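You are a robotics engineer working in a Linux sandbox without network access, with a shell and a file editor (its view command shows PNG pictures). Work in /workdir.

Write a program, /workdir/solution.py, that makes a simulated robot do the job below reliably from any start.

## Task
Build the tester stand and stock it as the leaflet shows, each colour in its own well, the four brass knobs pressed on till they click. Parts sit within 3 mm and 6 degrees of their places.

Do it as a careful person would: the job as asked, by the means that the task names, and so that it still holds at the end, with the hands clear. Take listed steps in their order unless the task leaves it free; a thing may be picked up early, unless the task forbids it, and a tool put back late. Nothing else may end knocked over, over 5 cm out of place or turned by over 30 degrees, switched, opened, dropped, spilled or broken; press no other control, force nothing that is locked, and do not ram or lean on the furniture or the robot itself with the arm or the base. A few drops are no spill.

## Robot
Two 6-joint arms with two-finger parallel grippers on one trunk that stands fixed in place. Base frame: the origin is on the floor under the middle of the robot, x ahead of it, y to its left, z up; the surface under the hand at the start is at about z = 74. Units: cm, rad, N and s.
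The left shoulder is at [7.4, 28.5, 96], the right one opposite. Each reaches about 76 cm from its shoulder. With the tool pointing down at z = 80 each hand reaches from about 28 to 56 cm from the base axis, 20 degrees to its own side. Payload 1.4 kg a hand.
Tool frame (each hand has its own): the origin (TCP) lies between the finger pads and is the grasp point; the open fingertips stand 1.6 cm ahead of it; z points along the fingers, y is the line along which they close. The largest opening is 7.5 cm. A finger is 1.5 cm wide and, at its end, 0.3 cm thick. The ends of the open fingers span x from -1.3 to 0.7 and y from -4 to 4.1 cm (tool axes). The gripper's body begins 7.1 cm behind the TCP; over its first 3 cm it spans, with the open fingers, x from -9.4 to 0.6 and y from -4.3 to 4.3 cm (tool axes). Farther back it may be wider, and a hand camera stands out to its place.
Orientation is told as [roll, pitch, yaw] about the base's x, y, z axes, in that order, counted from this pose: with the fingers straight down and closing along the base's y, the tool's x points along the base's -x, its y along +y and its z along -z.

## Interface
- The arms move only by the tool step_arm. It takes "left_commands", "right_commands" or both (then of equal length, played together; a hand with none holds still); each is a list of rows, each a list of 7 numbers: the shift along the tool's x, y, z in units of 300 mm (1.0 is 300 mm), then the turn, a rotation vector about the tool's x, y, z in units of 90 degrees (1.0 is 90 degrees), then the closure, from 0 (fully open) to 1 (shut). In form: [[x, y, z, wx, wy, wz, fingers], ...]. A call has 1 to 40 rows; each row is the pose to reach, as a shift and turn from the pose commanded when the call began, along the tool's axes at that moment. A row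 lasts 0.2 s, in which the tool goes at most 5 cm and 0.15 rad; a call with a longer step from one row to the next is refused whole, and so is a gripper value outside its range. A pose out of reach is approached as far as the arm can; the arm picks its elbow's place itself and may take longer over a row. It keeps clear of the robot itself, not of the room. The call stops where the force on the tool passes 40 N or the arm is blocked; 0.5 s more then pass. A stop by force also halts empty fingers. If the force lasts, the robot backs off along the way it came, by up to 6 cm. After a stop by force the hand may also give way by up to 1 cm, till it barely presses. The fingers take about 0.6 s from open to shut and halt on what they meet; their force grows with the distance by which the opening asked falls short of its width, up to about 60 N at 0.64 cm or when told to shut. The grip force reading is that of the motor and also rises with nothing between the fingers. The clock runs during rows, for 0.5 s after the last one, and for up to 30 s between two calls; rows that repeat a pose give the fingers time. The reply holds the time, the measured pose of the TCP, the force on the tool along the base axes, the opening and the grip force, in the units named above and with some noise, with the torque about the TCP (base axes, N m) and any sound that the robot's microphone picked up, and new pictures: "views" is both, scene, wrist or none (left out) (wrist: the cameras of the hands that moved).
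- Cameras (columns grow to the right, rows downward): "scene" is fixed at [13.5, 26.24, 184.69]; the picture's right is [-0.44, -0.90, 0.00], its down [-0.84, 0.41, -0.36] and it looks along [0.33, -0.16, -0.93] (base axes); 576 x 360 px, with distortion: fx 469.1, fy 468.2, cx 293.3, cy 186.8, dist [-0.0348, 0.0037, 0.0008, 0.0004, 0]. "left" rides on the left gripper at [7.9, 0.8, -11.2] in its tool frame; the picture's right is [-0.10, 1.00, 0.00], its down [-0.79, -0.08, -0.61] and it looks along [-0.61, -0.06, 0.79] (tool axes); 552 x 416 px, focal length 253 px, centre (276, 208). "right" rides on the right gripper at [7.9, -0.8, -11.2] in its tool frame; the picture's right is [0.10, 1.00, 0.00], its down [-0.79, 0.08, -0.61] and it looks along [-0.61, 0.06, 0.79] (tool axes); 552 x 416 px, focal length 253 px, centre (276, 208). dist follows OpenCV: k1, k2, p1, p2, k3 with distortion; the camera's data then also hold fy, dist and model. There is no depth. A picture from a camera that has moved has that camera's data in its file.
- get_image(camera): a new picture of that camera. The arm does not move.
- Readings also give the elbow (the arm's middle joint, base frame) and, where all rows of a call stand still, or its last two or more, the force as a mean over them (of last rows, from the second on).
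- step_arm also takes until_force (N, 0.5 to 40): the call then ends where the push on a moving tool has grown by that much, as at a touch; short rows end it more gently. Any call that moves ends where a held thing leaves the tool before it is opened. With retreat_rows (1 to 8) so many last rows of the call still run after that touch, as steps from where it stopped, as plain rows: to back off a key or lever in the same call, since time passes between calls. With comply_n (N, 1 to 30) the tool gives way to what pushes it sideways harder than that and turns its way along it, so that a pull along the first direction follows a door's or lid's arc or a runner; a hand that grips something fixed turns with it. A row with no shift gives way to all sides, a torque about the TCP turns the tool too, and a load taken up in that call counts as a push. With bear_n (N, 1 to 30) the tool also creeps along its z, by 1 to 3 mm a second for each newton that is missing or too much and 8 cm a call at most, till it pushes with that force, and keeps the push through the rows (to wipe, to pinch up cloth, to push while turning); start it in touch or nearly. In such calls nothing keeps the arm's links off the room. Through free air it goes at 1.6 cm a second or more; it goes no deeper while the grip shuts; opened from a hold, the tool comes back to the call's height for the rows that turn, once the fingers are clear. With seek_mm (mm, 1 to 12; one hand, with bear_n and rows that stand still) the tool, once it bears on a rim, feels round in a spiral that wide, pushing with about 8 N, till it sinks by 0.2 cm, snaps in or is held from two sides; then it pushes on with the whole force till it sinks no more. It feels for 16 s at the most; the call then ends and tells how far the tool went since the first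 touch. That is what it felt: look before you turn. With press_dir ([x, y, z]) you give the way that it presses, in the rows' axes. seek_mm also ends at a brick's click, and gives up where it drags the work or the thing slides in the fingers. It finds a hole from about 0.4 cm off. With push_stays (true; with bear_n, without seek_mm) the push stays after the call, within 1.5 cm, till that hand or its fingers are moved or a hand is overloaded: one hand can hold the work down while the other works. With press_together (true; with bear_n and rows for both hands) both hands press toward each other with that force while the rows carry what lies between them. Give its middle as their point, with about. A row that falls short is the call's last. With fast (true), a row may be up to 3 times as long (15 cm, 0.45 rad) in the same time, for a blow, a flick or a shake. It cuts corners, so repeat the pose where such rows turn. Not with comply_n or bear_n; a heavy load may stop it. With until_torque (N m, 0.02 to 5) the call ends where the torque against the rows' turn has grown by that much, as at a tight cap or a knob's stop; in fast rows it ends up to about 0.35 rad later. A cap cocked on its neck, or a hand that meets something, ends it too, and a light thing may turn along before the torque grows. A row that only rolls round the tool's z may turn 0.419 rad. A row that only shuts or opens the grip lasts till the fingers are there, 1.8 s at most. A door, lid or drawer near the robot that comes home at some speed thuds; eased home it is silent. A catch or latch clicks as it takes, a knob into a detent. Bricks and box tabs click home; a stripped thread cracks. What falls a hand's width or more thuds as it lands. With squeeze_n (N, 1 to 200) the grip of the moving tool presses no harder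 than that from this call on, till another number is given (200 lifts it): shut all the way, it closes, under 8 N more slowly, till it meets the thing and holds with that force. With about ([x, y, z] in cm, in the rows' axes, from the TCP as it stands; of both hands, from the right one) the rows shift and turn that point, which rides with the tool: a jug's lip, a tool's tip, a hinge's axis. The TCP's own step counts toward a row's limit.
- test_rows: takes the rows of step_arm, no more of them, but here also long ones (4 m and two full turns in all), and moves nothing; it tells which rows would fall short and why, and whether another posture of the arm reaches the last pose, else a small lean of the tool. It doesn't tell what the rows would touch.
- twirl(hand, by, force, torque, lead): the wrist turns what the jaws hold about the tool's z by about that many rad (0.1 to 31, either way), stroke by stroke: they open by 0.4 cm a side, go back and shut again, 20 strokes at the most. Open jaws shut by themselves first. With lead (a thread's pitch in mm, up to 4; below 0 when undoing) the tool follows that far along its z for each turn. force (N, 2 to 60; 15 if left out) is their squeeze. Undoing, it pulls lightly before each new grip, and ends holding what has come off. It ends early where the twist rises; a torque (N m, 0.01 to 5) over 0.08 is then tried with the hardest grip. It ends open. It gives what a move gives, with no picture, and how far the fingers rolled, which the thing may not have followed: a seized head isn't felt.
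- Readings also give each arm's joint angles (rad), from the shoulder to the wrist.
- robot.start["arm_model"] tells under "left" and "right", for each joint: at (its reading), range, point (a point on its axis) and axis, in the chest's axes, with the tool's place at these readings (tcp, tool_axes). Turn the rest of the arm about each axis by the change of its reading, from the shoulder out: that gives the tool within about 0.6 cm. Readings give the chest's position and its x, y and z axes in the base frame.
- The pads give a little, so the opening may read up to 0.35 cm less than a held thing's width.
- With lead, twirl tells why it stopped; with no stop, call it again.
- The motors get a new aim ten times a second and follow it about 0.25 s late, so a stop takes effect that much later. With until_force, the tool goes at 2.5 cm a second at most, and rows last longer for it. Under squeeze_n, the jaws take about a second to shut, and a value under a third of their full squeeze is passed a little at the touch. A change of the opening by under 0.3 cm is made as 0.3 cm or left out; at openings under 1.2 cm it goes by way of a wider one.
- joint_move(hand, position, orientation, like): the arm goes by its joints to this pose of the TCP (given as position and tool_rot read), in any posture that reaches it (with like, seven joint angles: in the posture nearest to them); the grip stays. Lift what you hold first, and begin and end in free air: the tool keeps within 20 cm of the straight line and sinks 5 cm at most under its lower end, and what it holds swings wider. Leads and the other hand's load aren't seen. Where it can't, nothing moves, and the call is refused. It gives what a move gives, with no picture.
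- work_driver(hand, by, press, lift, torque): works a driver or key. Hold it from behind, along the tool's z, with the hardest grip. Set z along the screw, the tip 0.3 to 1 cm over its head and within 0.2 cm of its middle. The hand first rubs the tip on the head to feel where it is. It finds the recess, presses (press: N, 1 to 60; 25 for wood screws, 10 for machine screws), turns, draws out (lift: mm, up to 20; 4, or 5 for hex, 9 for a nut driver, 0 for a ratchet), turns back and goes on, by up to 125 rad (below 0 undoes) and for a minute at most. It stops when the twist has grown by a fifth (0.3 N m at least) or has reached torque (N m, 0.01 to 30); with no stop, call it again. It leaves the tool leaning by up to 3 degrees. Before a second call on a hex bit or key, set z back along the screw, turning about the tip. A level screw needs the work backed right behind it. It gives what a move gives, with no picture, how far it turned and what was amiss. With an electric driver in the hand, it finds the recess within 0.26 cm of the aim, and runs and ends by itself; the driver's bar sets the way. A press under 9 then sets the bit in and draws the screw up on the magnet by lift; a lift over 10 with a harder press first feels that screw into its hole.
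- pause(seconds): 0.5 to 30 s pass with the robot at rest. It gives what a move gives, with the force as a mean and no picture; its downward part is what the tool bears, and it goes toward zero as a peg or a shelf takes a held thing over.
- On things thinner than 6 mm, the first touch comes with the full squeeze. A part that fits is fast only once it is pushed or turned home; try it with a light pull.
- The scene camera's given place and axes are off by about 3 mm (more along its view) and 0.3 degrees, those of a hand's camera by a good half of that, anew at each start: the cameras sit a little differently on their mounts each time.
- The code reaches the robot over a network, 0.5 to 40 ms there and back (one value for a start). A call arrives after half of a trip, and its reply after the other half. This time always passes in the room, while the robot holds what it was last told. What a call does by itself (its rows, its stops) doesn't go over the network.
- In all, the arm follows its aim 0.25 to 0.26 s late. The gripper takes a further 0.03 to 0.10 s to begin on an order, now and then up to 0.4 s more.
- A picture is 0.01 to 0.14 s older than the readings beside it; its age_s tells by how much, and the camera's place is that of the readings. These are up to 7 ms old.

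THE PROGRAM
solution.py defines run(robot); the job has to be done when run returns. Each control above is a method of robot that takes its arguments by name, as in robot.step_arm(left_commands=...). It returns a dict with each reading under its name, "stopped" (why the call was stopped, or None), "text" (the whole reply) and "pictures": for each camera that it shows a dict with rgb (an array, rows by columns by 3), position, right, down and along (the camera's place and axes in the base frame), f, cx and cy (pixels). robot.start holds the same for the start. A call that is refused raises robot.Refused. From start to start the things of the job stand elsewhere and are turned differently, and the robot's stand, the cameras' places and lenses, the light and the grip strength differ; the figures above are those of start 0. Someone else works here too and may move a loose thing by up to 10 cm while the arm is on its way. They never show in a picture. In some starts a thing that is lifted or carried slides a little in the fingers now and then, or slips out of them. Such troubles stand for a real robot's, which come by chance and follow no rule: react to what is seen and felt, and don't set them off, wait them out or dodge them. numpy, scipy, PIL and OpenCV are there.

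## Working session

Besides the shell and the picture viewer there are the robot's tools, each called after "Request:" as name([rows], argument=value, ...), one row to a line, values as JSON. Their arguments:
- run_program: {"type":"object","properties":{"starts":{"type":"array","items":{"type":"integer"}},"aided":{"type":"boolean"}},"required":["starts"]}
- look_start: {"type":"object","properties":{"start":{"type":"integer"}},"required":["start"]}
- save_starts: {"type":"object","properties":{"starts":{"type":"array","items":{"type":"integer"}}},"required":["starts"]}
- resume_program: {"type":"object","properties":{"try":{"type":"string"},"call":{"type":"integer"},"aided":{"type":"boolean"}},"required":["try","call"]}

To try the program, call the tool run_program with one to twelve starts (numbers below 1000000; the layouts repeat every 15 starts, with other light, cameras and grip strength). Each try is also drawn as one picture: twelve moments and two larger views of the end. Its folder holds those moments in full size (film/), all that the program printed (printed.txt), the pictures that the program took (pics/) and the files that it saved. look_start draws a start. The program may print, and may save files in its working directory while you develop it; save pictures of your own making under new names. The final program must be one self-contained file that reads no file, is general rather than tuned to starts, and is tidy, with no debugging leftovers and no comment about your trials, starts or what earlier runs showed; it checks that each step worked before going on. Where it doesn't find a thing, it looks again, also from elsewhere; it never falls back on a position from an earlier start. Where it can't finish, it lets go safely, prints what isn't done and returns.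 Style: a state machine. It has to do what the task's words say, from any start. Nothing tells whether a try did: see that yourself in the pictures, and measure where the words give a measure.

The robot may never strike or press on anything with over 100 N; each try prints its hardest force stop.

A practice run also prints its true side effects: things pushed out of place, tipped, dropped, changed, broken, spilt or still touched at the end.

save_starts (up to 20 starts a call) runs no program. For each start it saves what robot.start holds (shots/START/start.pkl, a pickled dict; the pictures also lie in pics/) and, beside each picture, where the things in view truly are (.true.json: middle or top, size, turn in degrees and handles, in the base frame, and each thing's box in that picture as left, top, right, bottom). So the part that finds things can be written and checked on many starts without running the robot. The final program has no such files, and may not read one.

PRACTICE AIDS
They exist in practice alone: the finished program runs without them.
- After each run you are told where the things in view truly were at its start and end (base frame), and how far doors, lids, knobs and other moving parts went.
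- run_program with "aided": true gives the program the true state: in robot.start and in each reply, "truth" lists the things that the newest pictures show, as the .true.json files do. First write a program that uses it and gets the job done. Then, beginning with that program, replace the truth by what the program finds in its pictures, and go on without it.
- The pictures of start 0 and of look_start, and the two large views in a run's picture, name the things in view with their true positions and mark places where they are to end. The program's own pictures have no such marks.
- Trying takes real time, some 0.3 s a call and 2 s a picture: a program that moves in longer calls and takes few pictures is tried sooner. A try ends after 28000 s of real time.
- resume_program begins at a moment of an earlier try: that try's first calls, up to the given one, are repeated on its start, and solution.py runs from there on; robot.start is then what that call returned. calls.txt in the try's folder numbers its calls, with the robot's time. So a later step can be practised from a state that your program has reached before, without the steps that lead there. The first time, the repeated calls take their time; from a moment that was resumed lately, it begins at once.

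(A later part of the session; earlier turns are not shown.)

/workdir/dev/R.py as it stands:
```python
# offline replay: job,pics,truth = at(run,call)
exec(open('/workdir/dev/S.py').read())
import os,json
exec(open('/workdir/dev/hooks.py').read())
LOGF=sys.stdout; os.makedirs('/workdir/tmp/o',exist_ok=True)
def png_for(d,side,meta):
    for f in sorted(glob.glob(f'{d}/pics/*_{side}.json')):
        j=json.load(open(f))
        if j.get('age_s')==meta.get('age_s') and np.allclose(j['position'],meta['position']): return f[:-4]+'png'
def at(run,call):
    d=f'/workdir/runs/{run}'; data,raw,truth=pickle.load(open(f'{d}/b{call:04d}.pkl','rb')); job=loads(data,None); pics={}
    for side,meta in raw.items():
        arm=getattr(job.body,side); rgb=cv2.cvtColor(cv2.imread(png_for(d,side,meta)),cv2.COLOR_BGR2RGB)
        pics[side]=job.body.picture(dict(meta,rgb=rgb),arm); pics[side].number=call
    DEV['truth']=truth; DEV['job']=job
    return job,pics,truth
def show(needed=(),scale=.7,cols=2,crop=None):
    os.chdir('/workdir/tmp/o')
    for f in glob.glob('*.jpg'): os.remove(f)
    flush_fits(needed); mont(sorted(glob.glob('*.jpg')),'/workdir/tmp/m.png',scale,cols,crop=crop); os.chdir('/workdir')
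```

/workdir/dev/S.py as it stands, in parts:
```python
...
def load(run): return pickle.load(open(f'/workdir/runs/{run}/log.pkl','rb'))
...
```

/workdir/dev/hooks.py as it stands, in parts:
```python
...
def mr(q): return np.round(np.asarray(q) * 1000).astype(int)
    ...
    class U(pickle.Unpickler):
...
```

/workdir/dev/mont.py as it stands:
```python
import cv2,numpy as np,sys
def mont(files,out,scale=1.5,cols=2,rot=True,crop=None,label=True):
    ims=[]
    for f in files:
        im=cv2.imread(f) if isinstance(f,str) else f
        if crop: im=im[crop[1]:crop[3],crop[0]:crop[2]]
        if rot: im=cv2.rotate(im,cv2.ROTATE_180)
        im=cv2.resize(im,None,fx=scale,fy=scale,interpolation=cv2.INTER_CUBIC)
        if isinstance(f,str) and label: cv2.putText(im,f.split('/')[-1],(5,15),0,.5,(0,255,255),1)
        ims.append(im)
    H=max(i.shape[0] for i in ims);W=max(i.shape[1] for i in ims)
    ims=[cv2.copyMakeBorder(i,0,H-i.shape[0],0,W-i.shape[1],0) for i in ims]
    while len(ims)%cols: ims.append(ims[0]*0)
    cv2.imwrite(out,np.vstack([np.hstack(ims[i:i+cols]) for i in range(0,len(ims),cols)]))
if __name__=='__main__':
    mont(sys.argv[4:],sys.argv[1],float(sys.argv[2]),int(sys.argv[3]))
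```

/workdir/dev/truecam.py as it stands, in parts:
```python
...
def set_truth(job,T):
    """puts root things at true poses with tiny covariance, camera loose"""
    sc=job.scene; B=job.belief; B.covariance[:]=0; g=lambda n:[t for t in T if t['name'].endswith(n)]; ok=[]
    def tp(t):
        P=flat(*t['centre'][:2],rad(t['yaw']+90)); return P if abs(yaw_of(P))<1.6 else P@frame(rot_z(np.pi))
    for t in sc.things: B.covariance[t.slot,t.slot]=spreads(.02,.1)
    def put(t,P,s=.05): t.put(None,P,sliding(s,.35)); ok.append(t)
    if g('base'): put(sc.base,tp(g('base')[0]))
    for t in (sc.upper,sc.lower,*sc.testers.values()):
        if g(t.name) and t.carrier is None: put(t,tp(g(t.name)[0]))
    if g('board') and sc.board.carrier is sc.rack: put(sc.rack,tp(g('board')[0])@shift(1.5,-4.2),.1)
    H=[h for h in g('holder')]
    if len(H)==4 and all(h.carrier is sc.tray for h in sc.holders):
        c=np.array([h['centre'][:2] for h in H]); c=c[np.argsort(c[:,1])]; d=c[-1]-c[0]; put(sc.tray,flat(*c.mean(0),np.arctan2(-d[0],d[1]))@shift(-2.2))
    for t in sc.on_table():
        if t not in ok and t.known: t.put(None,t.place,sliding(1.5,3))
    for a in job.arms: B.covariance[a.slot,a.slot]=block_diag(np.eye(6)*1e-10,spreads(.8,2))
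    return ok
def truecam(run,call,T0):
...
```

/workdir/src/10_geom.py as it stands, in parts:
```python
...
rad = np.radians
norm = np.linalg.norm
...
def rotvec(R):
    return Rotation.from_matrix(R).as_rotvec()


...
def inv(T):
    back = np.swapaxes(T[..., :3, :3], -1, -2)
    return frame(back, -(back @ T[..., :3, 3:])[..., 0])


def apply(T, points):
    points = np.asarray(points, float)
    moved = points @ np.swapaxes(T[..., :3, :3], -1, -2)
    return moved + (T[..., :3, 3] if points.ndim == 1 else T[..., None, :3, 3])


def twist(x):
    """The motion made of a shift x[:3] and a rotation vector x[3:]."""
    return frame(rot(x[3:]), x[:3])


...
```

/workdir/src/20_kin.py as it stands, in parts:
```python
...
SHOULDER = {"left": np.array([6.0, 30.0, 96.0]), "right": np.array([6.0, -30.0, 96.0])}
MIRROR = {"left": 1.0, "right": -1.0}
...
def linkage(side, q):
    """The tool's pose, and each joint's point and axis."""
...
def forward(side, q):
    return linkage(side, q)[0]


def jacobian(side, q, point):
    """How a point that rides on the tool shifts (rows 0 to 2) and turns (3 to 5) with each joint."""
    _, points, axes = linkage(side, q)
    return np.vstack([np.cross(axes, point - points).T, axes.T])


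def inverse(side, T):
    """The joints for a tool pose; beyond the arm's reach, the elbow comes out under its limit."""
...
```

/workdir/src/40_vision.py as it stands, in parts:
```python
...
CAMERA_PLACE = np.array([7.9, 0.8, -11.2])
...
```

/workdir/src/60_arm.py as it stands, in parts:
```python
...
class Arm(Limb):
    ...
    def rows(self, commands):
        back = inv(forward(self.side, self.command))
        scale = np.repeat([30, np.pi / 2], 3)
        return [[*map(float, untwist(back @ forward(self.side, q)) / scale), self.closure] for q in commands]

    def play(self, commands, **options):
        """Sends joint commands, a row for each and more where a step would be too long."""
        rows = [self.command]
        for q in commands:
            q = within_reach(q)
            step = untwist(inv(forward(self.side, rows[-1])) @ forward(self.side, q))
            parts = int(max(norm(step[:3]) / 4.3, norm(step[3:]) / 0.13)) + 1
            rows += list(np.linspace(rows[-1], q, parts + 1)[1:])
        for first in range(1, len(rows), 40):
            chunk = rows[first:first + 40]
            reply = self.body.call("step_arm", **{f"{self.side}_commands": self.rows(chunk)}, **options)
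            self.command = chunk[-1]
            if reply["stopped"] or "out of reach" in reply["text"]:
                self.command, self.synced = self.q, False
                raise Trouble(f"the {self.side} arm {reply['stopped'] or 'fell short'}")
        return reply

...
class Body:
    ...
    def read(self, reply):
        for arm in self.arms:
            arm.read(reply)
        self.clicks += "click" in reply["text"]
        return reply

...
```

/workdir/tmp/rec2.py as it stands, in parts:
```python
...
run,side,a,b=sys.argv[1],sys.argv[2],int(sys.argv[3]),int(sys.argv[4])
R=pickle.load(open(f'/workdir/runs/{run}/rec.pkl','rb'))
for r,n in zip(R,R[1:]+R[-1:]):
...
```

```bash
cd /workdir && cat dev/S.py | head -40; for r in 019_start1 019_start13 019_start14; do echo $r; grep -i -E "trouble|stopped|reach|==" runs/$r/log.txt | head; done; python3 -c "
import pickle
T=pickle.load(open('runs/019_start1/truth0.pkl','rb'))
for t in T[:30]: print({k:v for k,v in t.items() if k not in('box',)})
" | cut -c1-260
```

```text
import glob,sys,pickle,time
sys.path.insert(0,'/workdir/dev')
exec(compile(''.join(open(f).read() for f in sorted(glob.glob('/workdir/src/*.py'))),'all','exec'))
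from mont import mont
np.set_printoptions(precision=2,suppress=True,linewidth=170)
def read_pose(r,side): return frame(Rotation.from_euler('xyz',r[side+'_tool_rot']).as_matrix()@TOOL_DOWN,r[side+'_position'])
def cam_pose(d): return frame(Rotation.from_matrix(np.array([d['right'],d['down'],d['along']]).T).as_matrix(),d['position'])
def qcov(side,q,cam,sig):
    J=jacobian(side,q,cam[:3,3]); J=np.vstack([cam[:3,:3].T@J[:3],cam[:3,:3].T@J[3:]]); return J@np.diag(np.broadcast_to(sig,6)**2)@J.T
def draw(fits,k=2):
    pic=fits[0].picture; im=cv2.resize(cv2.cvtColor(pic.rgb,cv2.COLOR_RGB2BGR),None,fx=k,fy=k,interpolation=cv2.INTER_CUBIC)
    for f in fits:
        P,px,n=f.project(f.relative(f.x),f.edges); s=pic.shows(px)
        if not s.any(): continue
        o,c=pic.nearest_edges(px[s],n[s],1.5)
        for q,oo,cc in zip(px[s],o,c): cv2.circle(im,tuple(((q+.5)*k-.5).round().astype(int)),1,(0,255,0) if abs(oo)<.8 and cc>.1 else (0,0,255),-1)
    return im
def truth_pose(t,z=None): return flat(t['centre'][0],t['centre'][1],rad(t['yaw']+90),t['foot_top_z'][0] if z is None else z)
def rectify(pic,Trel,o,du,dv,w,h,k=60,ticks=.5):
    # plane through o (object frame); picture right = du, up = dv; spans +-w, +-h
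    U,V=np.meshgrid(np.arange(-w,w,1/k),np.arange(h,-h,-1/k)); o,du,dv=map(np.array,(o,du,dv))
    uv=pic.pixels(apply(Trel,o+U[...,None]*du+V[...,None]*dv)).astype(np.float32)
    im=cv2.remap(cv2.cvtColor((255*(pic.rgb/255.)**.75).astype(np.uint8),cv2.COLOR_RGB2BGR),uv[...,0],uv[...,1],cv2.INTER_CUBIC)
    u0,v0=o@du,o@dv
    for u in np.arange(np.ceil((u0-w)/ticks)*ticks,u0+w,ticks):
        c=int(round((u-u0+w)*k)); im[:8,c:c+1]=(0,255,255); im[::10,c:c+1]=(0,255,255); cv2.putText(im,'%g'%round(u*du.sum(),2),(c-10,20),0,.35,(0,255,255))
    for v in np.arange(np.ceil((v0-h)/ticks)*ticks,v0+h,ticks):
        r=int(round((v0+h-v)*k)); im[r:r+1,:8]=(0,255,255); im[r:r+1,::10]=(0,255,255); cv2.putText(im,'%g'%round(v,2),(10,r+4),0,.35,(0,255,255))
    return im
def load(run): return pickle.load(open(f'/workdir/runs/{run}/log.pkl','rb'))
def rawpic(l,sig=[.01,.015,.02,.03,.03,.04]):
    side=l['side'];d=l['r']['pictures'][side];cam=cam_pose(d);q=inverse(side,read_pose(l['r'],side))
    pic=Picture(d,cam,qcov(side,q,cam,sig)+spreads(.2,.3)); pic.block_gripper(nominal_mount(side),l['r'][side+'_width'],side); return pic
def plot(series,xr,yr,title='',w=300,h=260,gs=10):
    im=np.full((h,w,3),255,np.uint8); X=lambda x:int((x-xr[0])/(xr[1]-xr[0])*w); Y=lambda y:int((yr[1]-y)/(yr[1]-yr[0])*h)
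    for g in np.arange(-100,101)*gs: c=(0,0,0) if g==0 else (220,220,220); cv2.line(im,(X(g),0),(X(g),h),c); cv2.line(im,(0,Y(g)),(w,Y(g)),c)
    for (xs,ys),c in zip(series,[(200,0,0),(0,0,220),(0,150,0),(200,0,200)]*5):
        for x,y in zip(xs,ys): cv2.circle(im,(X(x),Y(y)),2,c,-1)
    cv2.putText(im,title,(3,12),0,.45,(0,0,0)); cv2.rectangle(im,(0,0),(w-1,h-1),0); return im
def mr(q): return np.round(np.asarray(q) * 1000).astype(int)
019_start1
== c0 t0 SURVEY  (99)
== c11 t29 READ_LEAFLET  (99)
  c39 142.6 r travel.follow n40 dq[ 594  236 -371  352 1141 2544] p[ 53.37 -32.17  85.28] w7.52 F[-0.1, -0.8, 2.6]  right hand out of reach, approached as far as the arm can: row 36 (row 36: the arm would meet the other arm; short by 1.1 cm and 0.0 rad)
trouble the right arm fell short
trouble no clear way for the right arm
trouble no clear way for the right arm
  c49 183.2 l travel.follow n28 dq[ -72  268   29 -740  677 1483] p[36.71 14.62 83.53] w7.52 F[-0.2, 0.8, 3.4]  left hand out of reach, approached as far as the arm can: row 22 (row 22: the arm would meet the other arm; short by 1.0 cm and 0.122 rad)
trouble the left arm fell short
== end c107 t367
019_start13
== c0 t0 SURVEY  (99)
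== c8 t21 READ_LEAFLET  (99)
== end c100 t337
019_start14
== c0 t0 SURVEY  (99)
== c8 t20 READ_LEAFLET  (99)
== end c100 t339
{'name': 'tester stand base', 'centre': [49.9, -9.6, 75.2], 'size': [30.0, 19.6, 2.4], 'yaw': -90.0, 'tilt': 0, 'foot_top_z': [74.0, 76.4]}
{'name': 'stepped side panel', 'centre': [62.5, 21.3, 80.2], 'size': [1.2, 11.0, 11.2], 'yaw': -102.0, 'tilt': 0, 'foot_top_z': [74.6, 85.8]}
{'name': 'stepped side panel', 'centre': [61.4, 15.9, 80.2], 'size': [1.2, 11.0, 11.2], 'yaw': -102.0, 'tilt': 0, 'foot_top_z': [74.6, 85.8]}
{'name': 'plain shelf', 'centre': [33.6, 26.1, 74.7], 'size': [29.0, 5.0, 1.4], 'yaw': -63.0, 'tilt': 0, 'foot_top_z': [74.0, 75.4]}
{'name': 'slotted shelf', 'centre': [49.3, 24.5, 74.7], 'size': [29.0, 5.6, 1.4], 'yaw': -86.0, 'tilt': 0, 'foot_top_z': [74.0, 75.4]}
{'name': 'name board', 'centre': [63.1, 31.6, 80.6], 'size': [16.0, 0.4, 12.5], 'yaw': -102.0, 'tilt': 0, 'foot_top_z': [74.4, 86.9]}
{'name': 'pink tester', 'centre': [47.2, -36.9, 78.1], 'size': [3.1, 3.1, 8.2], 'yaw': 98.0, 'tilt': 0, 'foot_top_z': [74.0, 82.2]}
{'name': 'purple tester', 'centre': [36.3, -21.9, 78.1], 'size': [3.1, 3.1, 8.2], 'yaw': -87.0, 'tilt': 0, 'foot_top_z': [74.0, 82.2]}
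{'name': 'red tester', 'centre': [49.5, -45.6, 78.1], 'size': [3.1, 3.1, 8.2], 'yaw': 176.0, 'tilt': 0, 'foot_top_z': [74.0, 82.2]}
{'name': 'green tester', 'centre': [32.5, -34.5, 78.1], 'size': [3.1, 3.1, 8.2], 'yaw': 31.0, 'tilt': 0, 'foot_top_z': [74.0, 82.2]}
{'name': 'orange tester', 'centre': [34.0, -28.7, 78.1], 'size': [3.1, 3.1, 8.2], 'yaw': 46.0, 'tilt': 0, 'foot_top_z': [74.0, 82.2]}
{'name': 'blue tester', 'centre': [27.1, -23.9, 78.1], 'size': [3.1, 3.1, 8.2], 'yaw': -60.0, 'tilt': 0, 'foot_top_z': [74.0, 82.2]}
{'name': 'blotter holder', 'centre': [61.9, -33.2, 78.8], 'size': [1.2, 1.2, 8.4], 'yaw': -100.0, 'tilt': 0, 'foot_top_z': [74.6, 83.0]}
{'name': 'blotter holder', 'centre': [61.2, -37.6, 78.8], 'size': [1.2, 1.2, 8.4], 'yaw': -100.0, 'tilt': 0, 'foot_top_z': [74.6, 83.0]}
{'name': 'blotter holder', 'centre': [60.4, -42.0, 78.8], 'size': [1.2, 1.2, 8.4], 'yaw': -100.0, 'tilt': 0, 'foot_top_z': [74.6, 83.0]}
{'name': 'blotter holder', 'centre': [59.6, -46.5, 78.8], 'size': [1.2, 1.2, 8.4], 'yaw': -100.0, 'tilt': 0, 'foot_top_z': [74.6, 83.0]}
```

```bash
cd /workdir && cat > tmp/cal1.py <<'EOF'
exec(open('/workdir/dev/truecam.py').read())
import io
LOGF=io.StringIO()
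out={}
for run in sys.argv[2:]:
    T0=pickle.load(open(f'runs/{run}/truth0.pkl','rb')); rows=[]
    calls=sorted(int(f[-8:-4]) for f in glob.glob(f'runs/{run}/b*.pkl'))
    for c in calls[3:]:
        _,_,T=pickle.load(open(f'runs/{run}/b{c:04d}.pkl','rb'))
        for t in T or []:
            if 'holder' in t['name'] or 'panel' in t['name']: continue
            T0=[u for u in T0 if u['name']!=t['name']]+[t]
        try: r=truecam(run,c,T0)
        except Exception as e: print(run,c,e); continue
        for side,v in r.items(): rows.append((c,side)+v)
    out[run]=rows; print(run,len(rows),sum(r[-1]>100 for r in rows),flush=True)
pickle.dump(out,open(sys.argv[1],'wb'))
EOF
(python3 tmp/cal1.py tmp/calA.pkl 019_start1 019_start13 017_start12 & python3 tmp/cal1.py tmp/calB.pkl 019_start14 017_start6; wait)
```

```text
019_start14 13 could not broadcast input array from shape (12,12) into shape (15,15)
019_start14 16 could not broadcast input array from shape (12,12) into shape (15,15)
019_start14 19 could not broadcast input array from shape (12,12) into shape (15,15)
019_start14 22 could not broadcast input array from shape (12,12) into shape (15,15)
019_start14 25 could not broadcast input array from shape (12,12) into shape (15,15)
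019_start14 28 could not broadcast input array from shape (12,12) into shape (15,15)
019_start14 31 could not broadcast input array from shape (12,12) into shape (15,15)
019_start14 34 could not broadcast input array from shape (12,12) into shape (15,15)
019_start14 37 could not broadcast input array from shape (12,12) into shape (15,15)
019_start14 40 could not broadcast input array from shape (12,12) into shape (15,15)
019_start14 43 could not broadcast input array from shape (12,12) into shape (15,15)
019_start14 46 could not broadcast input array from shape (12,12) into shape (15,15)
019_start14 49 could not broadcast input array from shape (12,12) into shape (15,15)
019_start14 52 could not broadcast input array from shape (12,12) into shape (15,15)
019_start14 55 could not broadcast input array from shape (12,12) into shape (15,15)
019_start14 58 could not broadcast input array from shape (12,12) into shape (15,15)
019_start14 61 could not broadcast input array from shape (12,12) into shape (15,15)
019_start14 64 could not broadcast input array from shape (12,12) into shape (15,15)
019_start14 67 could not broadcast input array from shape (12,12) into shape (15,15)
019_start14 70 could not broadcast input array from shape (12,12) into shape (15,15)
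019_start14 73 could not broadcast input array from shape (12,12) into shape (15,15)
019_start14 76 could not broadcast input array from shape (12,12) into shape (15,15)
019_start14 79 could not broadcast input array from shape (12,12) into shape (15,15)
019_start14 82 could not broadcast input array from shape (12,12) into shape (15,15)
019_start14 85 could not broadcast input array from shape (12,12) into shape (15,15)
019_start14 88 could not broadcast input array from shape (12,12) into shape (15,15)
019_start14 91 could not broadcast input array from shape (12,12) into shape (15,15)
019_start14 94 could not broadcast input array from shape (12,12) into shape (15,15)
019_start14 97 could not broadcast input array from shape (12,12) into shape (15,15)
019_start14 100 could not broadcast input array from shape (12,12) into shape (15,15)
019_start14 0 0
019_start1 13 could not broadcast input array from shape (12,12) into shape (15,15)
019_start1 16 could not broadcast input array from shape (12,12) into shape (15,15)
019_start1 19 could not broadcast input array from shape (12,12) into shape (15,15)
019_start1 22 could not broadcast input array from shape (12,12) into shape (15,15)
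019_start1 25 could not broadcast input array from shape (12,12) into shape (15,15)
019_start1 28 could not broadcast input array from shape (12,12) into shape (15,15)
019_start1 31 could not broadcast input array from shape (12,12) into shape (15,15)
019_start1 34 could not broadcast input array from shape (12,12) into shape (15,15)
019_start1 37 could not broadcast input array from shape (12,12) into shape (15,15)
019_start1 42 could not broadcast input array from shape (12,12) into shape (15,15)
019_start1 45 could not broadcast input array from shape (12,12) into shape (15,15)
019_start1 48 could not broadcast input array from shape (12,12) into shape (15,15)
019_start1 53 could not broadcast input array from shape (12,12) into shape (15,15)
019_start1 56 could not broadcast input array from shape (12,12) into shape (15,15)
019_start1 59 could not broadcast input array from shape (12,12) into shape (15,15)
019_start1 62 could not broadcast input array from shape (12,12) into shape (15,15)
019_start1 65 could not broadcast input array from shape (12,12) into shape (15,15)
019_start1 68 could not broadcast input array from shape (12,12) into shape (15,15)
019_start1 71 could not broadcast input array from shape (12,12) into shape (15,15)
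019_start1 74 could not broadcast input array from shape (12,12) into shape (15,15)
019_start1 77 could not broadcast input array from shape (12,12) into shape (15,15)
019_start1 80 could not broadcast input array from shape (12,12) into shape (15,15)
019_start1 83 could not broadcast input array from shape (12,12) into shape (15,15)
019_start1 86 could not broadcast input array from shape (12,12) into shape (15,15)
019_start1 89 could not broadcast input array from shape (12,12) into shape (15,15)
019_start1 92 could not broadcast input array from shape (12,12) into shape (15,15)
019_start1 95 could not broadcast input array from shape (12,12) into shape (15,15)
019_start1 98 could not broadcast input array from shape (12,12) into shape (15,15)
019_start1 101 could not broadcast input array from shape (12,12) into shape (15,15)
019_start1 104 could not broadcast input array from shape (12,12) into shape (15,15)
019_start1 107 could not broadcast input array from shape (12,12) into shape (15,15)
019_start1 0 0
017_start6 13 could not broadcast input array from shape (12,12) into shape (15,15)
017_start6 16 could not broadcast input array from shape (12,12) into shape (15,15)
017_start6 19 could not broadcast input array from shape (12,12) into shape (15,15)
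017_start6 22 could not broadcast input array from shape (12,12) into shape (15,15)
017_start6 25 could not broadcast input array from shape (12,12) into shape (15,15)
017_start6 28 could not broadcast input array from shape (12,12) into shape (15,15)
017_start6 31 could not broadcast input array from shape (12,12) into shape (15,15)
017_start6 36 could not broadcast input array from shape (12,12) into shape (15,15)
017_start6 39 could not broadcast input array from shape (12,12) into shape (15,15)
017_start6 42 could not broadcast input array from shape (12,12) into shape (15,15)
017_start6 45 could not broadcast input array from shape (12,12) into shape (15,15)
017_start6 50 could not broadcast input array from shape (12,12) into shape (15,15)
017_start6 53 could not broadcast input array from shape (12,12) into shape (15,15)
017_start6 56 could not broadcast input array from shape (12,12) into shape (15,15)
017_start6 59 could not broadcast input array from shape (12,12) into shape (15,15)
017_start6 62 could not broadcast input array from shape (12,12) into shape (15,15)
017_start6 65 could not broadcast input array from shape (12,12) into shape (15,15)
017_start6 68 could not broadcast input array from shape (12,12) into shape (15,15)
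017_start6 71 could not broadcast input array from shape (12,12) into shape (15,15)
017_start6 74 could not broadcast input array from shape (12,12) into shape (15,15)
017_start6 77 could not broadcast input array from shape (12,12) into shape (15,15)
017_start6 80 could not broadcast input array from shape (12,12) into shape (15,15)
017_start6 83 could not broadcast input array from shape (12,12) into shape (15,15)
017_start6 86 could not broadcast input array from shape (12,12) into shape (15,15)
017_start6 89 could not broadcast input array from shape (12,12) into shape (15,15)
017_start6 0 0
019_start13 13 could not broadcast input array from shape (12,12) into shape (15,15)
019_start13 16 could not broadcast input array from shape (12,12) into shape (15,15)
019_start13 19 could not broadcast input array from shape (12,12) into shape (15,15)
019_start13 22 could not broadcast input array from shape (12,12) into shape (15,15)
019_start13 25 could not broadcast input array from shape (12,12) into shape (15,15)
019_start13 28 could not broadcast input array from shape (12,12) into shape (15,15)
019_start13 31 could not broadcast input array from shape (12,12) into shape (15,15)
019_start13 34 could not broadcast input array from shape (12,12) into shape (15,15)
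019_start13 37 could not broadcast input array from shape (12,12) into shape (15,15)
019_start13 40 could not broadcast input array from shape (12,12) into shape (15,15)
019_start13 43 could not broadcast input array from shape (12,12) into shape (15,15)
019_start13 46 could not broadcast input array from shape (12,12) into shape (15,15)
019_start13 49 could not broadcast input array from shape (12,12) into shape (15,15)
019_start13 52 could not broadcast input array from shape (12,12) into shape (15,15)
019_start13 55 could not broadcast input array from shape (12,12) into shape (15,15)
019_start13 58 could not broadcast input array from shape (12,12) into shape (15,15)
019_start13 61 could not broadcast input array from shape (12,12) into shape (15,15)
019_start13 64 could not broadcast input array from shape (12,12) into shape (15,15)
019_start13 67 could not broadcast input array from shape (12,12) into shape (15,15)
019_start13 70 could not broadcast input array from shape (12,12) into shape (15,15)
019_start13 73 could not broadcast input array from shape (12,12) into shape (15,15)
019_start13 76 could not broadcast input array from shape (12,12) into shape (15,15)
019_start13 79 could not broadcast input array from shape (12,12) into shape (15,15)
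019_start13 82 could not broadcast input array from shape (12,12) into shape (15,15)
019_start13 85 could not broadcast input array from shape (12,12) into shape (15,15)
019_start13 88 could not broadcast input array from shape (12,12) into shape (15,15)
019_start13 91 could not broadcast input array from shape (12,12) into shape (15,15)
019_start13 94 could not broadcast input array from shape (12,12) into shape (15,15)
019_start13 97 could not broadcast input array from shape (12,12) into shape (15,15)
019_start13 100 could not broadcast input array from shape (12,12) into shape (15,15)
019_start13 0 0
017_start12 12 could not broadcast input array from shape (12,12) into shape (15,15)
017_start12 14 could not broadcast input array from shape (12,12) into shape (15,15)
017_start12 17 could not broadcast input array from shape (12,12) into shape (15,15)
017_start12 20 could not broadcast input array from shape (12,12) into shape (15,15)
017_start12 23 could not broadcast input array from shape (12,12) into shape (15,15)
017_start12 26 could not broadcast input array from shape (12,12) into shape (15,15)
017_start12 29 could not broadcast input array from shape (12,12) into shape (15,15)
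017_start12 32 could not broadcast input array from shape (12,12) into shape (15,15)
017_start12 35 could not broadcast input array from shape (12,12) into shape (15,15)
017_start12 38 could not broadcast input array from shape (12,12) into shape (15,15)
017_start12 41 could not broadcast input array from shape (12,12) into shape (15,15)
017_start12 44 could not broadcast input array from shape (12,12) into shape (15,15)
017_start12 0 0
```

```bash
cd /workdir && sed -i 's/block_diag(np.eye(6)\*1e-10,spreads(.8,2))/block_diag(np.eye(a.slot.stop-a.slot.start-6)*1e-10,spreads(.8,2))/' dev/truecam.py && sed -i 's/except Exception as e: print(run,c,e); continue/except Exception as e: print(run,c,e); break/' tmp/cal1.py && (python3 tmp/cal1.py tmp/calA.pkl 019_start1 019_start13 017_start12 & python3 tmp/cal1.py tmp/calB.pkl 019_start14 017_start6; wait)
```

```text
019_start1 61 61
019_start14 60 60
017_start6 50 50
019_start13 60 60
017_start12 22 20
```

```bash
cd /workdir && cat > tmp/cal2.py <<'EOF'
exec(open('/workdir/dev/S.py').read())
D={**pickle.load(open('tmp/calA.pkl','rb')),**pickle.load(open('tmp/calB.pkl','rb'))}
def tw(x): return np.r_[x[:3]*10,np.degrees(x[3:])]
def feats(side,q,kinds):
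    # columns: twist at camera-ish point (in world axes) per parameter, with prior sd
    T=forward(side,q); p=apply(T,(0,0,0)); J=jacobian(side,q,p); _,pts,ax=linkage(side,q); C=[];S=[]
    def add(c,s): C.append(c); S.append(s)
    lev=np.abs(jacobian(side,q,apply(T,(-3,0,-10)))[2]); slev=jacobian(side,q,apply(T,(-3,0,-10)))[2]
    for j in range(6): add(J[:,j],.05)
    for k in range(3): add(np.eye(6)[k],1.)
    R=T[:3,:3]; c=apply(T,CAMERA_PLACE*[1,MIRROR[side],1])
    for k in range(3): add(np.r_[R[:,k],0,0,0],.15)
    for k in range(3): add(np.r_[np.cross(R[:,k],p-c),R[:,k]],rad(.2))
    if 'tilt' in kinds:
        for k in range(2): add(np.r_[np.cross(np.eye(3)[k],p-SHOULDER[side]),np.eye(3)[k]],.01)
    if 'grav' in kinds:
        for j in (1,2,3,4): add(J[:,j]*slev[j],.001)
    if 'scale' in kinds:
        for j in range(6): add(J[:,j]*q[j],.02)
    if 'sin' in kinds:
        for j in range(6): add(J[:,j]*np.sin(q[j]),.01); add(J[:,j]*np.cos(q[j]),.01)
    if 'len' in kinds:
        for a,b in ((1,2),(2,3),(3,4)): d=pts[b]-pts[a]; add(np.r_[d/norm(d),0,0,0],.2)
    if 'tool' in kinds:
        for k in range(2): add(np.r_[np.cross(R[:,k],p-pts[4]),R[:,k]],.02)
    return np.array(C).T,np.array(S)
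def data(run,side):
    rows=[r for r in D[run] if r[1]==side and r[-1]>100]; Q=np.array([r[2] for r in rows]); E=[]
    for r in rows:
        T=forward(side,r[2]); U=r[3]; E.append(np.r_[U[:3,3]-T[:3,3],rotvec(U[:3,:3]@T[:3,:3].T)])
    return Q,np.array(E),rows
W=1/np.r_[.1,.1,.1,rad([.3,.3,.3])]
def fit(run,side,kinds):
    Q,E,rows=data(run,side); F=[feats(side,q,kinds) for q in Q]; S=F[0][1]; A=np.array([f[0] for f in F])
    def solve(idx):
        M=(A[idx]*W[None,:,None]).reshape(-1,len(S)); y=(E[idx]*W).ravel()
        return np.linalg.solve(M.T@M+np.diag(S**-2),M.T@y)
    x=solve(np.arange(len(Q))); loo=np.array([E[i]-A[i]@solve(np.delete(np.arange(len(Q)),i)) for i in range(len(Q))])
    return x,loo,Q,E
if __name__=='__main__':
  for kinds in ([],['tilt'],['grav'],['scale'],['sin'],['len'],['tool'],['grav','scale'],['grav','len','tilt'],['grav','scale','len','tilt','tool','sin']):
    L=np.vstack([fit(run,side,kinds)[1] for run in D if '12' not in run for side in ('left','right')])
    print(kinds,tw(np.sqrt((L**2).mean(0))),tw(np.median(np.abs(L),0)*1.48),tw(np.abs(L).max(0)))
EOF
python3 tmp/cal2.py
```

```text
[] [1.9  1.49 1.59 0.31 0.34 0.29] [0.92 1.75 1.05 0.26 0.23 0.21] [18.61  5.09 13.73  2.23  2.75  2.14]
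['tilt'] [1.87 1.45 1.21 0.25 0.31 0.28] [0.88 1.72 0.7  0.19 0.17 0.2 ] [18.62  4.94 11.8   1.65  2.48  2.13]
['grav'] [1.87 1.43 1.62 0.29 0.33 0.28] [0.81 1.67 1.   0.24 0.22 0.19] [18.63  5.22 14.09  2.25  2.75  2.2 ]
['scale'] [1.9  1.42 1.64 0.29 0.33 0.3 ] [0.92 1.57 1.04 0.24 0.22 0.19] [19.22  5.06 14.27  2.23  2.77  2.27]
['sin'] [1.9  1.44 1.66 0.3  0.33 0.3 ] [0.93 1.53 0.97 0.24 0.21 0.19] [19.16  5.19 14.34  2.22  2.75  2.3 ]
['len'] [1.89 1.44 1.6  0.3  0.33 0.29] [0.89 1.54 0.96 0.27 0.21 0.21] [18.97  5.09 14.14  2.24  2.76  2.16]
['tool'] [1.9  1.5  1.59 0.3  0.34 0.29] [0.91 1.74 1.08 0.26 0.23 0.21] [18.59  5.08 13.66  2.23  2.78  2.15]
['grav', 'scale'] [1.88 1.42 1.63 0.29 0.33 0.3 ] [0.86 1.56 0.94 0.23 0.22 0.2 ] [18.94  5.16 13.82  2.24  2.81  2.33]
['grav', 'len', 'tilt'] [1.86 1.41 1.24 0.25 0.3  0.28] [0.84 1.6  0.73 0.17 0.18 0.19] [18.87  5.04 11.84  1.56  2.57  2.25]
['grav', 'scale', 'len', 'tilt', 'tool', 'sin'] [1.85 1.42 1.26 0.24 0.3  0.29] [0.82 1.49 0.77 0.15 0.18 0.21] [18.53  5.12 11.65  1.44  2.52  2.32]
```

```bash
cd /workdir && cat > tmp/cal3.py <<'EOF'
__name__='x'
exec(open('/workdir/tmp/cal2.py').read())
for run in D:
  for side in ('left','right'):
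    x,loo,Q,E=fit(run,side,['tilt'])
    good=np.abs(loo[:,:3]).max(1)<.5
    dq=np.diff(Q,axis=0,prepend=Q[:1])
    # joint-space residual
    rj=np.array([np.linalg.solve(jacobian(side,q,forward(side,q)[:3,3]),e) for q,e in zip(Q,loo)])
    cor=[np.mean(np.sign(dq[good,j])*rj[good,j])*1000 for j in range(6)]
    print(run[4:],side[0],'off',mr(x[:6]),'mount',(x[6:9]*10).round(1),'cam',tw(x[9:15]).round(1),'tilt',np.degrees(x[15:]).round(2),'bl',np.round(cor,1),'bad',np.flatnonzero(~good))
EOF
python3 tmp/cal3.py
```

```text
start1 l off [  8  17   5 -23  16 -87] mount [-3.9  3.1  2.4] cam [-0.2 -0.5 -1.7  0.   0.2 -0. ] tilt [ 0.1  -0.78] bl [-2.  -1.8 -2.3 -0.3 -3.1 -1.9] bad []
start1 r off [  2   1  12 -26   9 -12] mount [-3.9  0.6  1.1] cam [ 0.   1.5 -4.2  0.   0.2 -0.1] tilt [ 0.03 -0.44] bl [-2.1  0.8  1.6  0.6 -1.7 -1.3] bad []
start13 l off [-6  7 17 44 -8 17] mount [15.9 -1.7  2.8] cam [ 3.   0.7 -3.   0.1  0.4 -0. ] tilt [-0.03 -0.76] bl [-2.4 -3.7 -7.7  0.1 -3.2 -2.2] bad [5]
start13 r off [ 5  5 -4 -8 13 -8] mount [-4.2  0.1 -1.3] cam [ 1.5  0.6 -3.7  0.   0.4 -0. ] tilt [ 0.03 -0.4 ] bl [-2.4 -0.6 -1.  -0.4 -2.3 -1.2] bad []
start12 l off [-14  11  20   1 -40  -9] mount [ 6.3 -1.2  1.2] cam [ 1.6 -0.2 -1.4 -0.1 -0.   0. ] tilt [-0.14 -1.12] bl [-2.1 -2.1 -3.9 -5.2 -1.  -2.6] bad []
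start12 r off [ 5  7 15  1 19 -4] mount [5.3 2.1 1.9] cam [ 1.1 -0.9 -2.4  0.1  0.2  0. ] tilt [ 0.05 -0.35] bl [-0.7 -0.4  0.7  1.3 -1.9  1. ] bad []
start14 l off [11  9  6 23 30 -8] mount [ 7.2  0.2 -0.4] cam [ 2.2  0.6  0.3  0.   0.3 -0. ] tilt [ 0.05 -0.69] bl [-2.3 -0.8 -2.3  0.7 -3.3 -2.1] bad [24]
start14 r off [ -4   3  -4  28  -1 -76] mount [ 5.3  3.5 -3. ] cam [-0.6  1.1 -0.7  0.1  0.3 -0.1] tilt [-0.16 -0.16] bl [-3.1 -2.8 -4.2 -2.3 -1.6 -0.3] bad []
start6 l off [ 17  -8  23 133  24 -15] mount [35.4 -1.3 -3.2] cam [-1.1 -1.3 -2.2  0.   0.3  0. ] tilt [ 0.47 -0.18] bl [-4.  -2.8 -1.5 -1.5 -3.1 -3. ] bad []
start6 r off [  0  12  -7   6 -16  47] mount [ -2.8  -5.8 -11.6] cam [-1.1  1.3 -6.9  0.2  0.8 -0. ] tilt [ 0.1  -1.59] bl [-1.8  5.4  4.2  0.1 -3.4 -2.4] bad [9]
```

```bash
cd /workdir && cat > tmp/cal4.py <<'EOF'
__name__='x'
exec(open('/workdir/tmp/cal2.py').read())
def lags(run,side,b=.0025):
    rec=pickle.load(open(f'runs/{run}/rec.pkl','rb')); out={}; lag=np.zeros(6); q=None
    for r in rec:
        rows=r['kw'].get(side+'_commands'); path=[]
        if rows and r['who']!='pictures':
            T=forward(side,r['cmd'][side]); path=[inverse(side,T@twist(np.array(w[:6])*np.repeat([30,np.pi/2],3))) for w in rows]
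            d=np.diff(np.array([r['cmd'][side]]+path),axis=0)
            for dd in d: lag=np.clip(lag-dd,-b,b)
        elif r['kw'].get('hand')==side and q is not None: lag=np.clip(lag-(r['q'][side]-q),-b,b)
        q=r['q'][side]; out[r['n']]=lag/b
    return out
sets=[(run,side) for run in D for side in ('left','right')]
def build(shared_kinds,own_kinds):
    blocks=[]
    for run,side in sets:
        Q,E,rows=data(run,side); L=lags(run,side)
        A=np.array([feats(side,q,own_kinds)[0] for q in Q]); S=feats(side,Q[0],own_kinds)[1]
        Bs=[]
        for q,r in zip(Q,rows):
            B=feats(side,q,shared_kinds)[0][:,9:]; J=jacobian(side,q,forward(side,q)[:3,3])
            Bs.append(np.c_[B,J*L[r[0]]])
        SB=np.r_[feats(side,Q[0],shared_kinds)[1][9:]*2,[.005]*6]
        blocks.append((A,S,np.array(Bs),E))
    return blocks,SB
def solve(blocks,SB):
    wts=[np.ones(len(b[3])) for b in blocks]
    for it in range(5):
        n=len(blocks[0][1]); N=n*len(blocks)+len(SB); H=np.diag(np.r_[np.concatenate([b[1] for b in blocks]),SB]**-2.); g=np.zeros(N); Ms=[]
        for k,(A,S,B,E) in enumerate(blocks):
            M=np.zeros((len(E),6,N)); M[:,:,k*n:(k+1)*n]=A; M[:,:,-len(SB):]=B; Ms.append(M)
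            Mw=(M*W[None,:,None]*wts[k][:,None,None]).reshape(-1,N); H+=Mw.T@Mw; g+=Mw.T@(E*W*wts[k][:,None]).ravel()
        x=np.linalg.solve(H,g); R=[b[3]-M@x for b,M in zip(blocks,Ms)]
        wts=[1/np.sqrt(1+(norm(r*W,axis=1)/3)**4) for r in R]
    R=np.vstack(R); return x,R,n,np.sqrt(np.diag(np.linalg.inv(H)))
for sk,ok in (([],[]),(['tilt'],[]),(['grav'],[]),(['len'],[]),(['grav','len','tilt'],[]),([],['tilt']),(['grav','len'],['tilt']),(['grav','len','scale'],['tilt'])):
    blocks,SB=build(sk,ok); x,R,n,sd=solve(blocks,SB); s=x[-len(SB):]
    print(sk,ok,'res',tw(np.median(np.abs(R),0)*1.48)); print('    cam',tw(s[:6]).round(2),'rest',(s[6:-6]*1000).round(2),'bl',(s[-6:]*1000).round(1))
EOF
python3 tmp/cal4.py
```

```text
[] [] res [0.56 0.56 0.77 0.23 0.21 0.14]
    cam [ 0.93 -0.59 -1.55 -0.09  0.06 -0.15] rest [] bl [2.9 1.2 0.8 0.8 2.1 0.9]
['tilt'] [] res [0.51 0.54 0.47 0.12 0.17 0.13]
    cam [ 0.28 -0.47 -2.39 -0.    0.35 -0.15] rest [  1.24 -12.53] bl [2.8 1.1 0.5 0.8 1.6 1.1]
['grav'] [] res [0.46 0.49 0.59 0.22 0.17 0.13]
    cam [ 0.77 -0.53 -1.33 -0.04  0.02 -0.14] rest [-0.37  0.12 -0.7  -0.46] bl [2.8 1.4 0.3 0.3 2.1 1. ]
['len'] [] res [0.45 0.47 0.71 0.25 0.19 0.14]
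    cam [ 0.65 -0.57 -1.81 -0.05  0.11 -0.14] rest [ -26.35 -140.31 -230.37] bl [2.7 1.2 0.3 0.5 1.9 1. ]
['grav', 'len', 'tilt'] [] res [0.44 0.46 0.41 0.12 0.13 0.12]
    cam [ 0.31 -0.44 -1.61  0.02  0.25 -0.15] rest [  0.89 -11.41  -0.23   0.04  -0.45  -1.07 -37.32 -22.05 -92.75] bl [2.6 1.2 0.  0.4 1.5 1.1]
[] ['tilt'] res [0.49 0.58 0.38 0.11 0.15 0.12]
    cam [ 0.38 -0.52 -2.19 -0.01  0.3  -0.16] rest [] bl [2.9 1.1 0.6 0.8 1.8 1. ]
['grav', 'len'] ['tilt'] res [0.47 0.47 0.34 0.11 0.13 0.12]
    cam [ 0.33 -0.49 -1.64  0.01  0.23 -0.15] rest [ -0.24   0.07  -0.48  -0.87 -35.14 -29.81 -83.54] bl [2.7 1.3 0.  0.4 1.7 1. ]
['grav', 'len', 'scale'] ['tilt'] res [0.45 0.48 0.34 0.11 0.12 0.11]
    cam [ 0.41 -0.48 -1.29  0.01  0.16 -0.15] rest [ -0.15   0.09  -1.31   0.31   1.26   3.82   2.84   7.17  -6.52   0.63 -82.17 -60.75 -84.19] bl [2.7 1.3 0.1 0.5 1.7 1.1]
```

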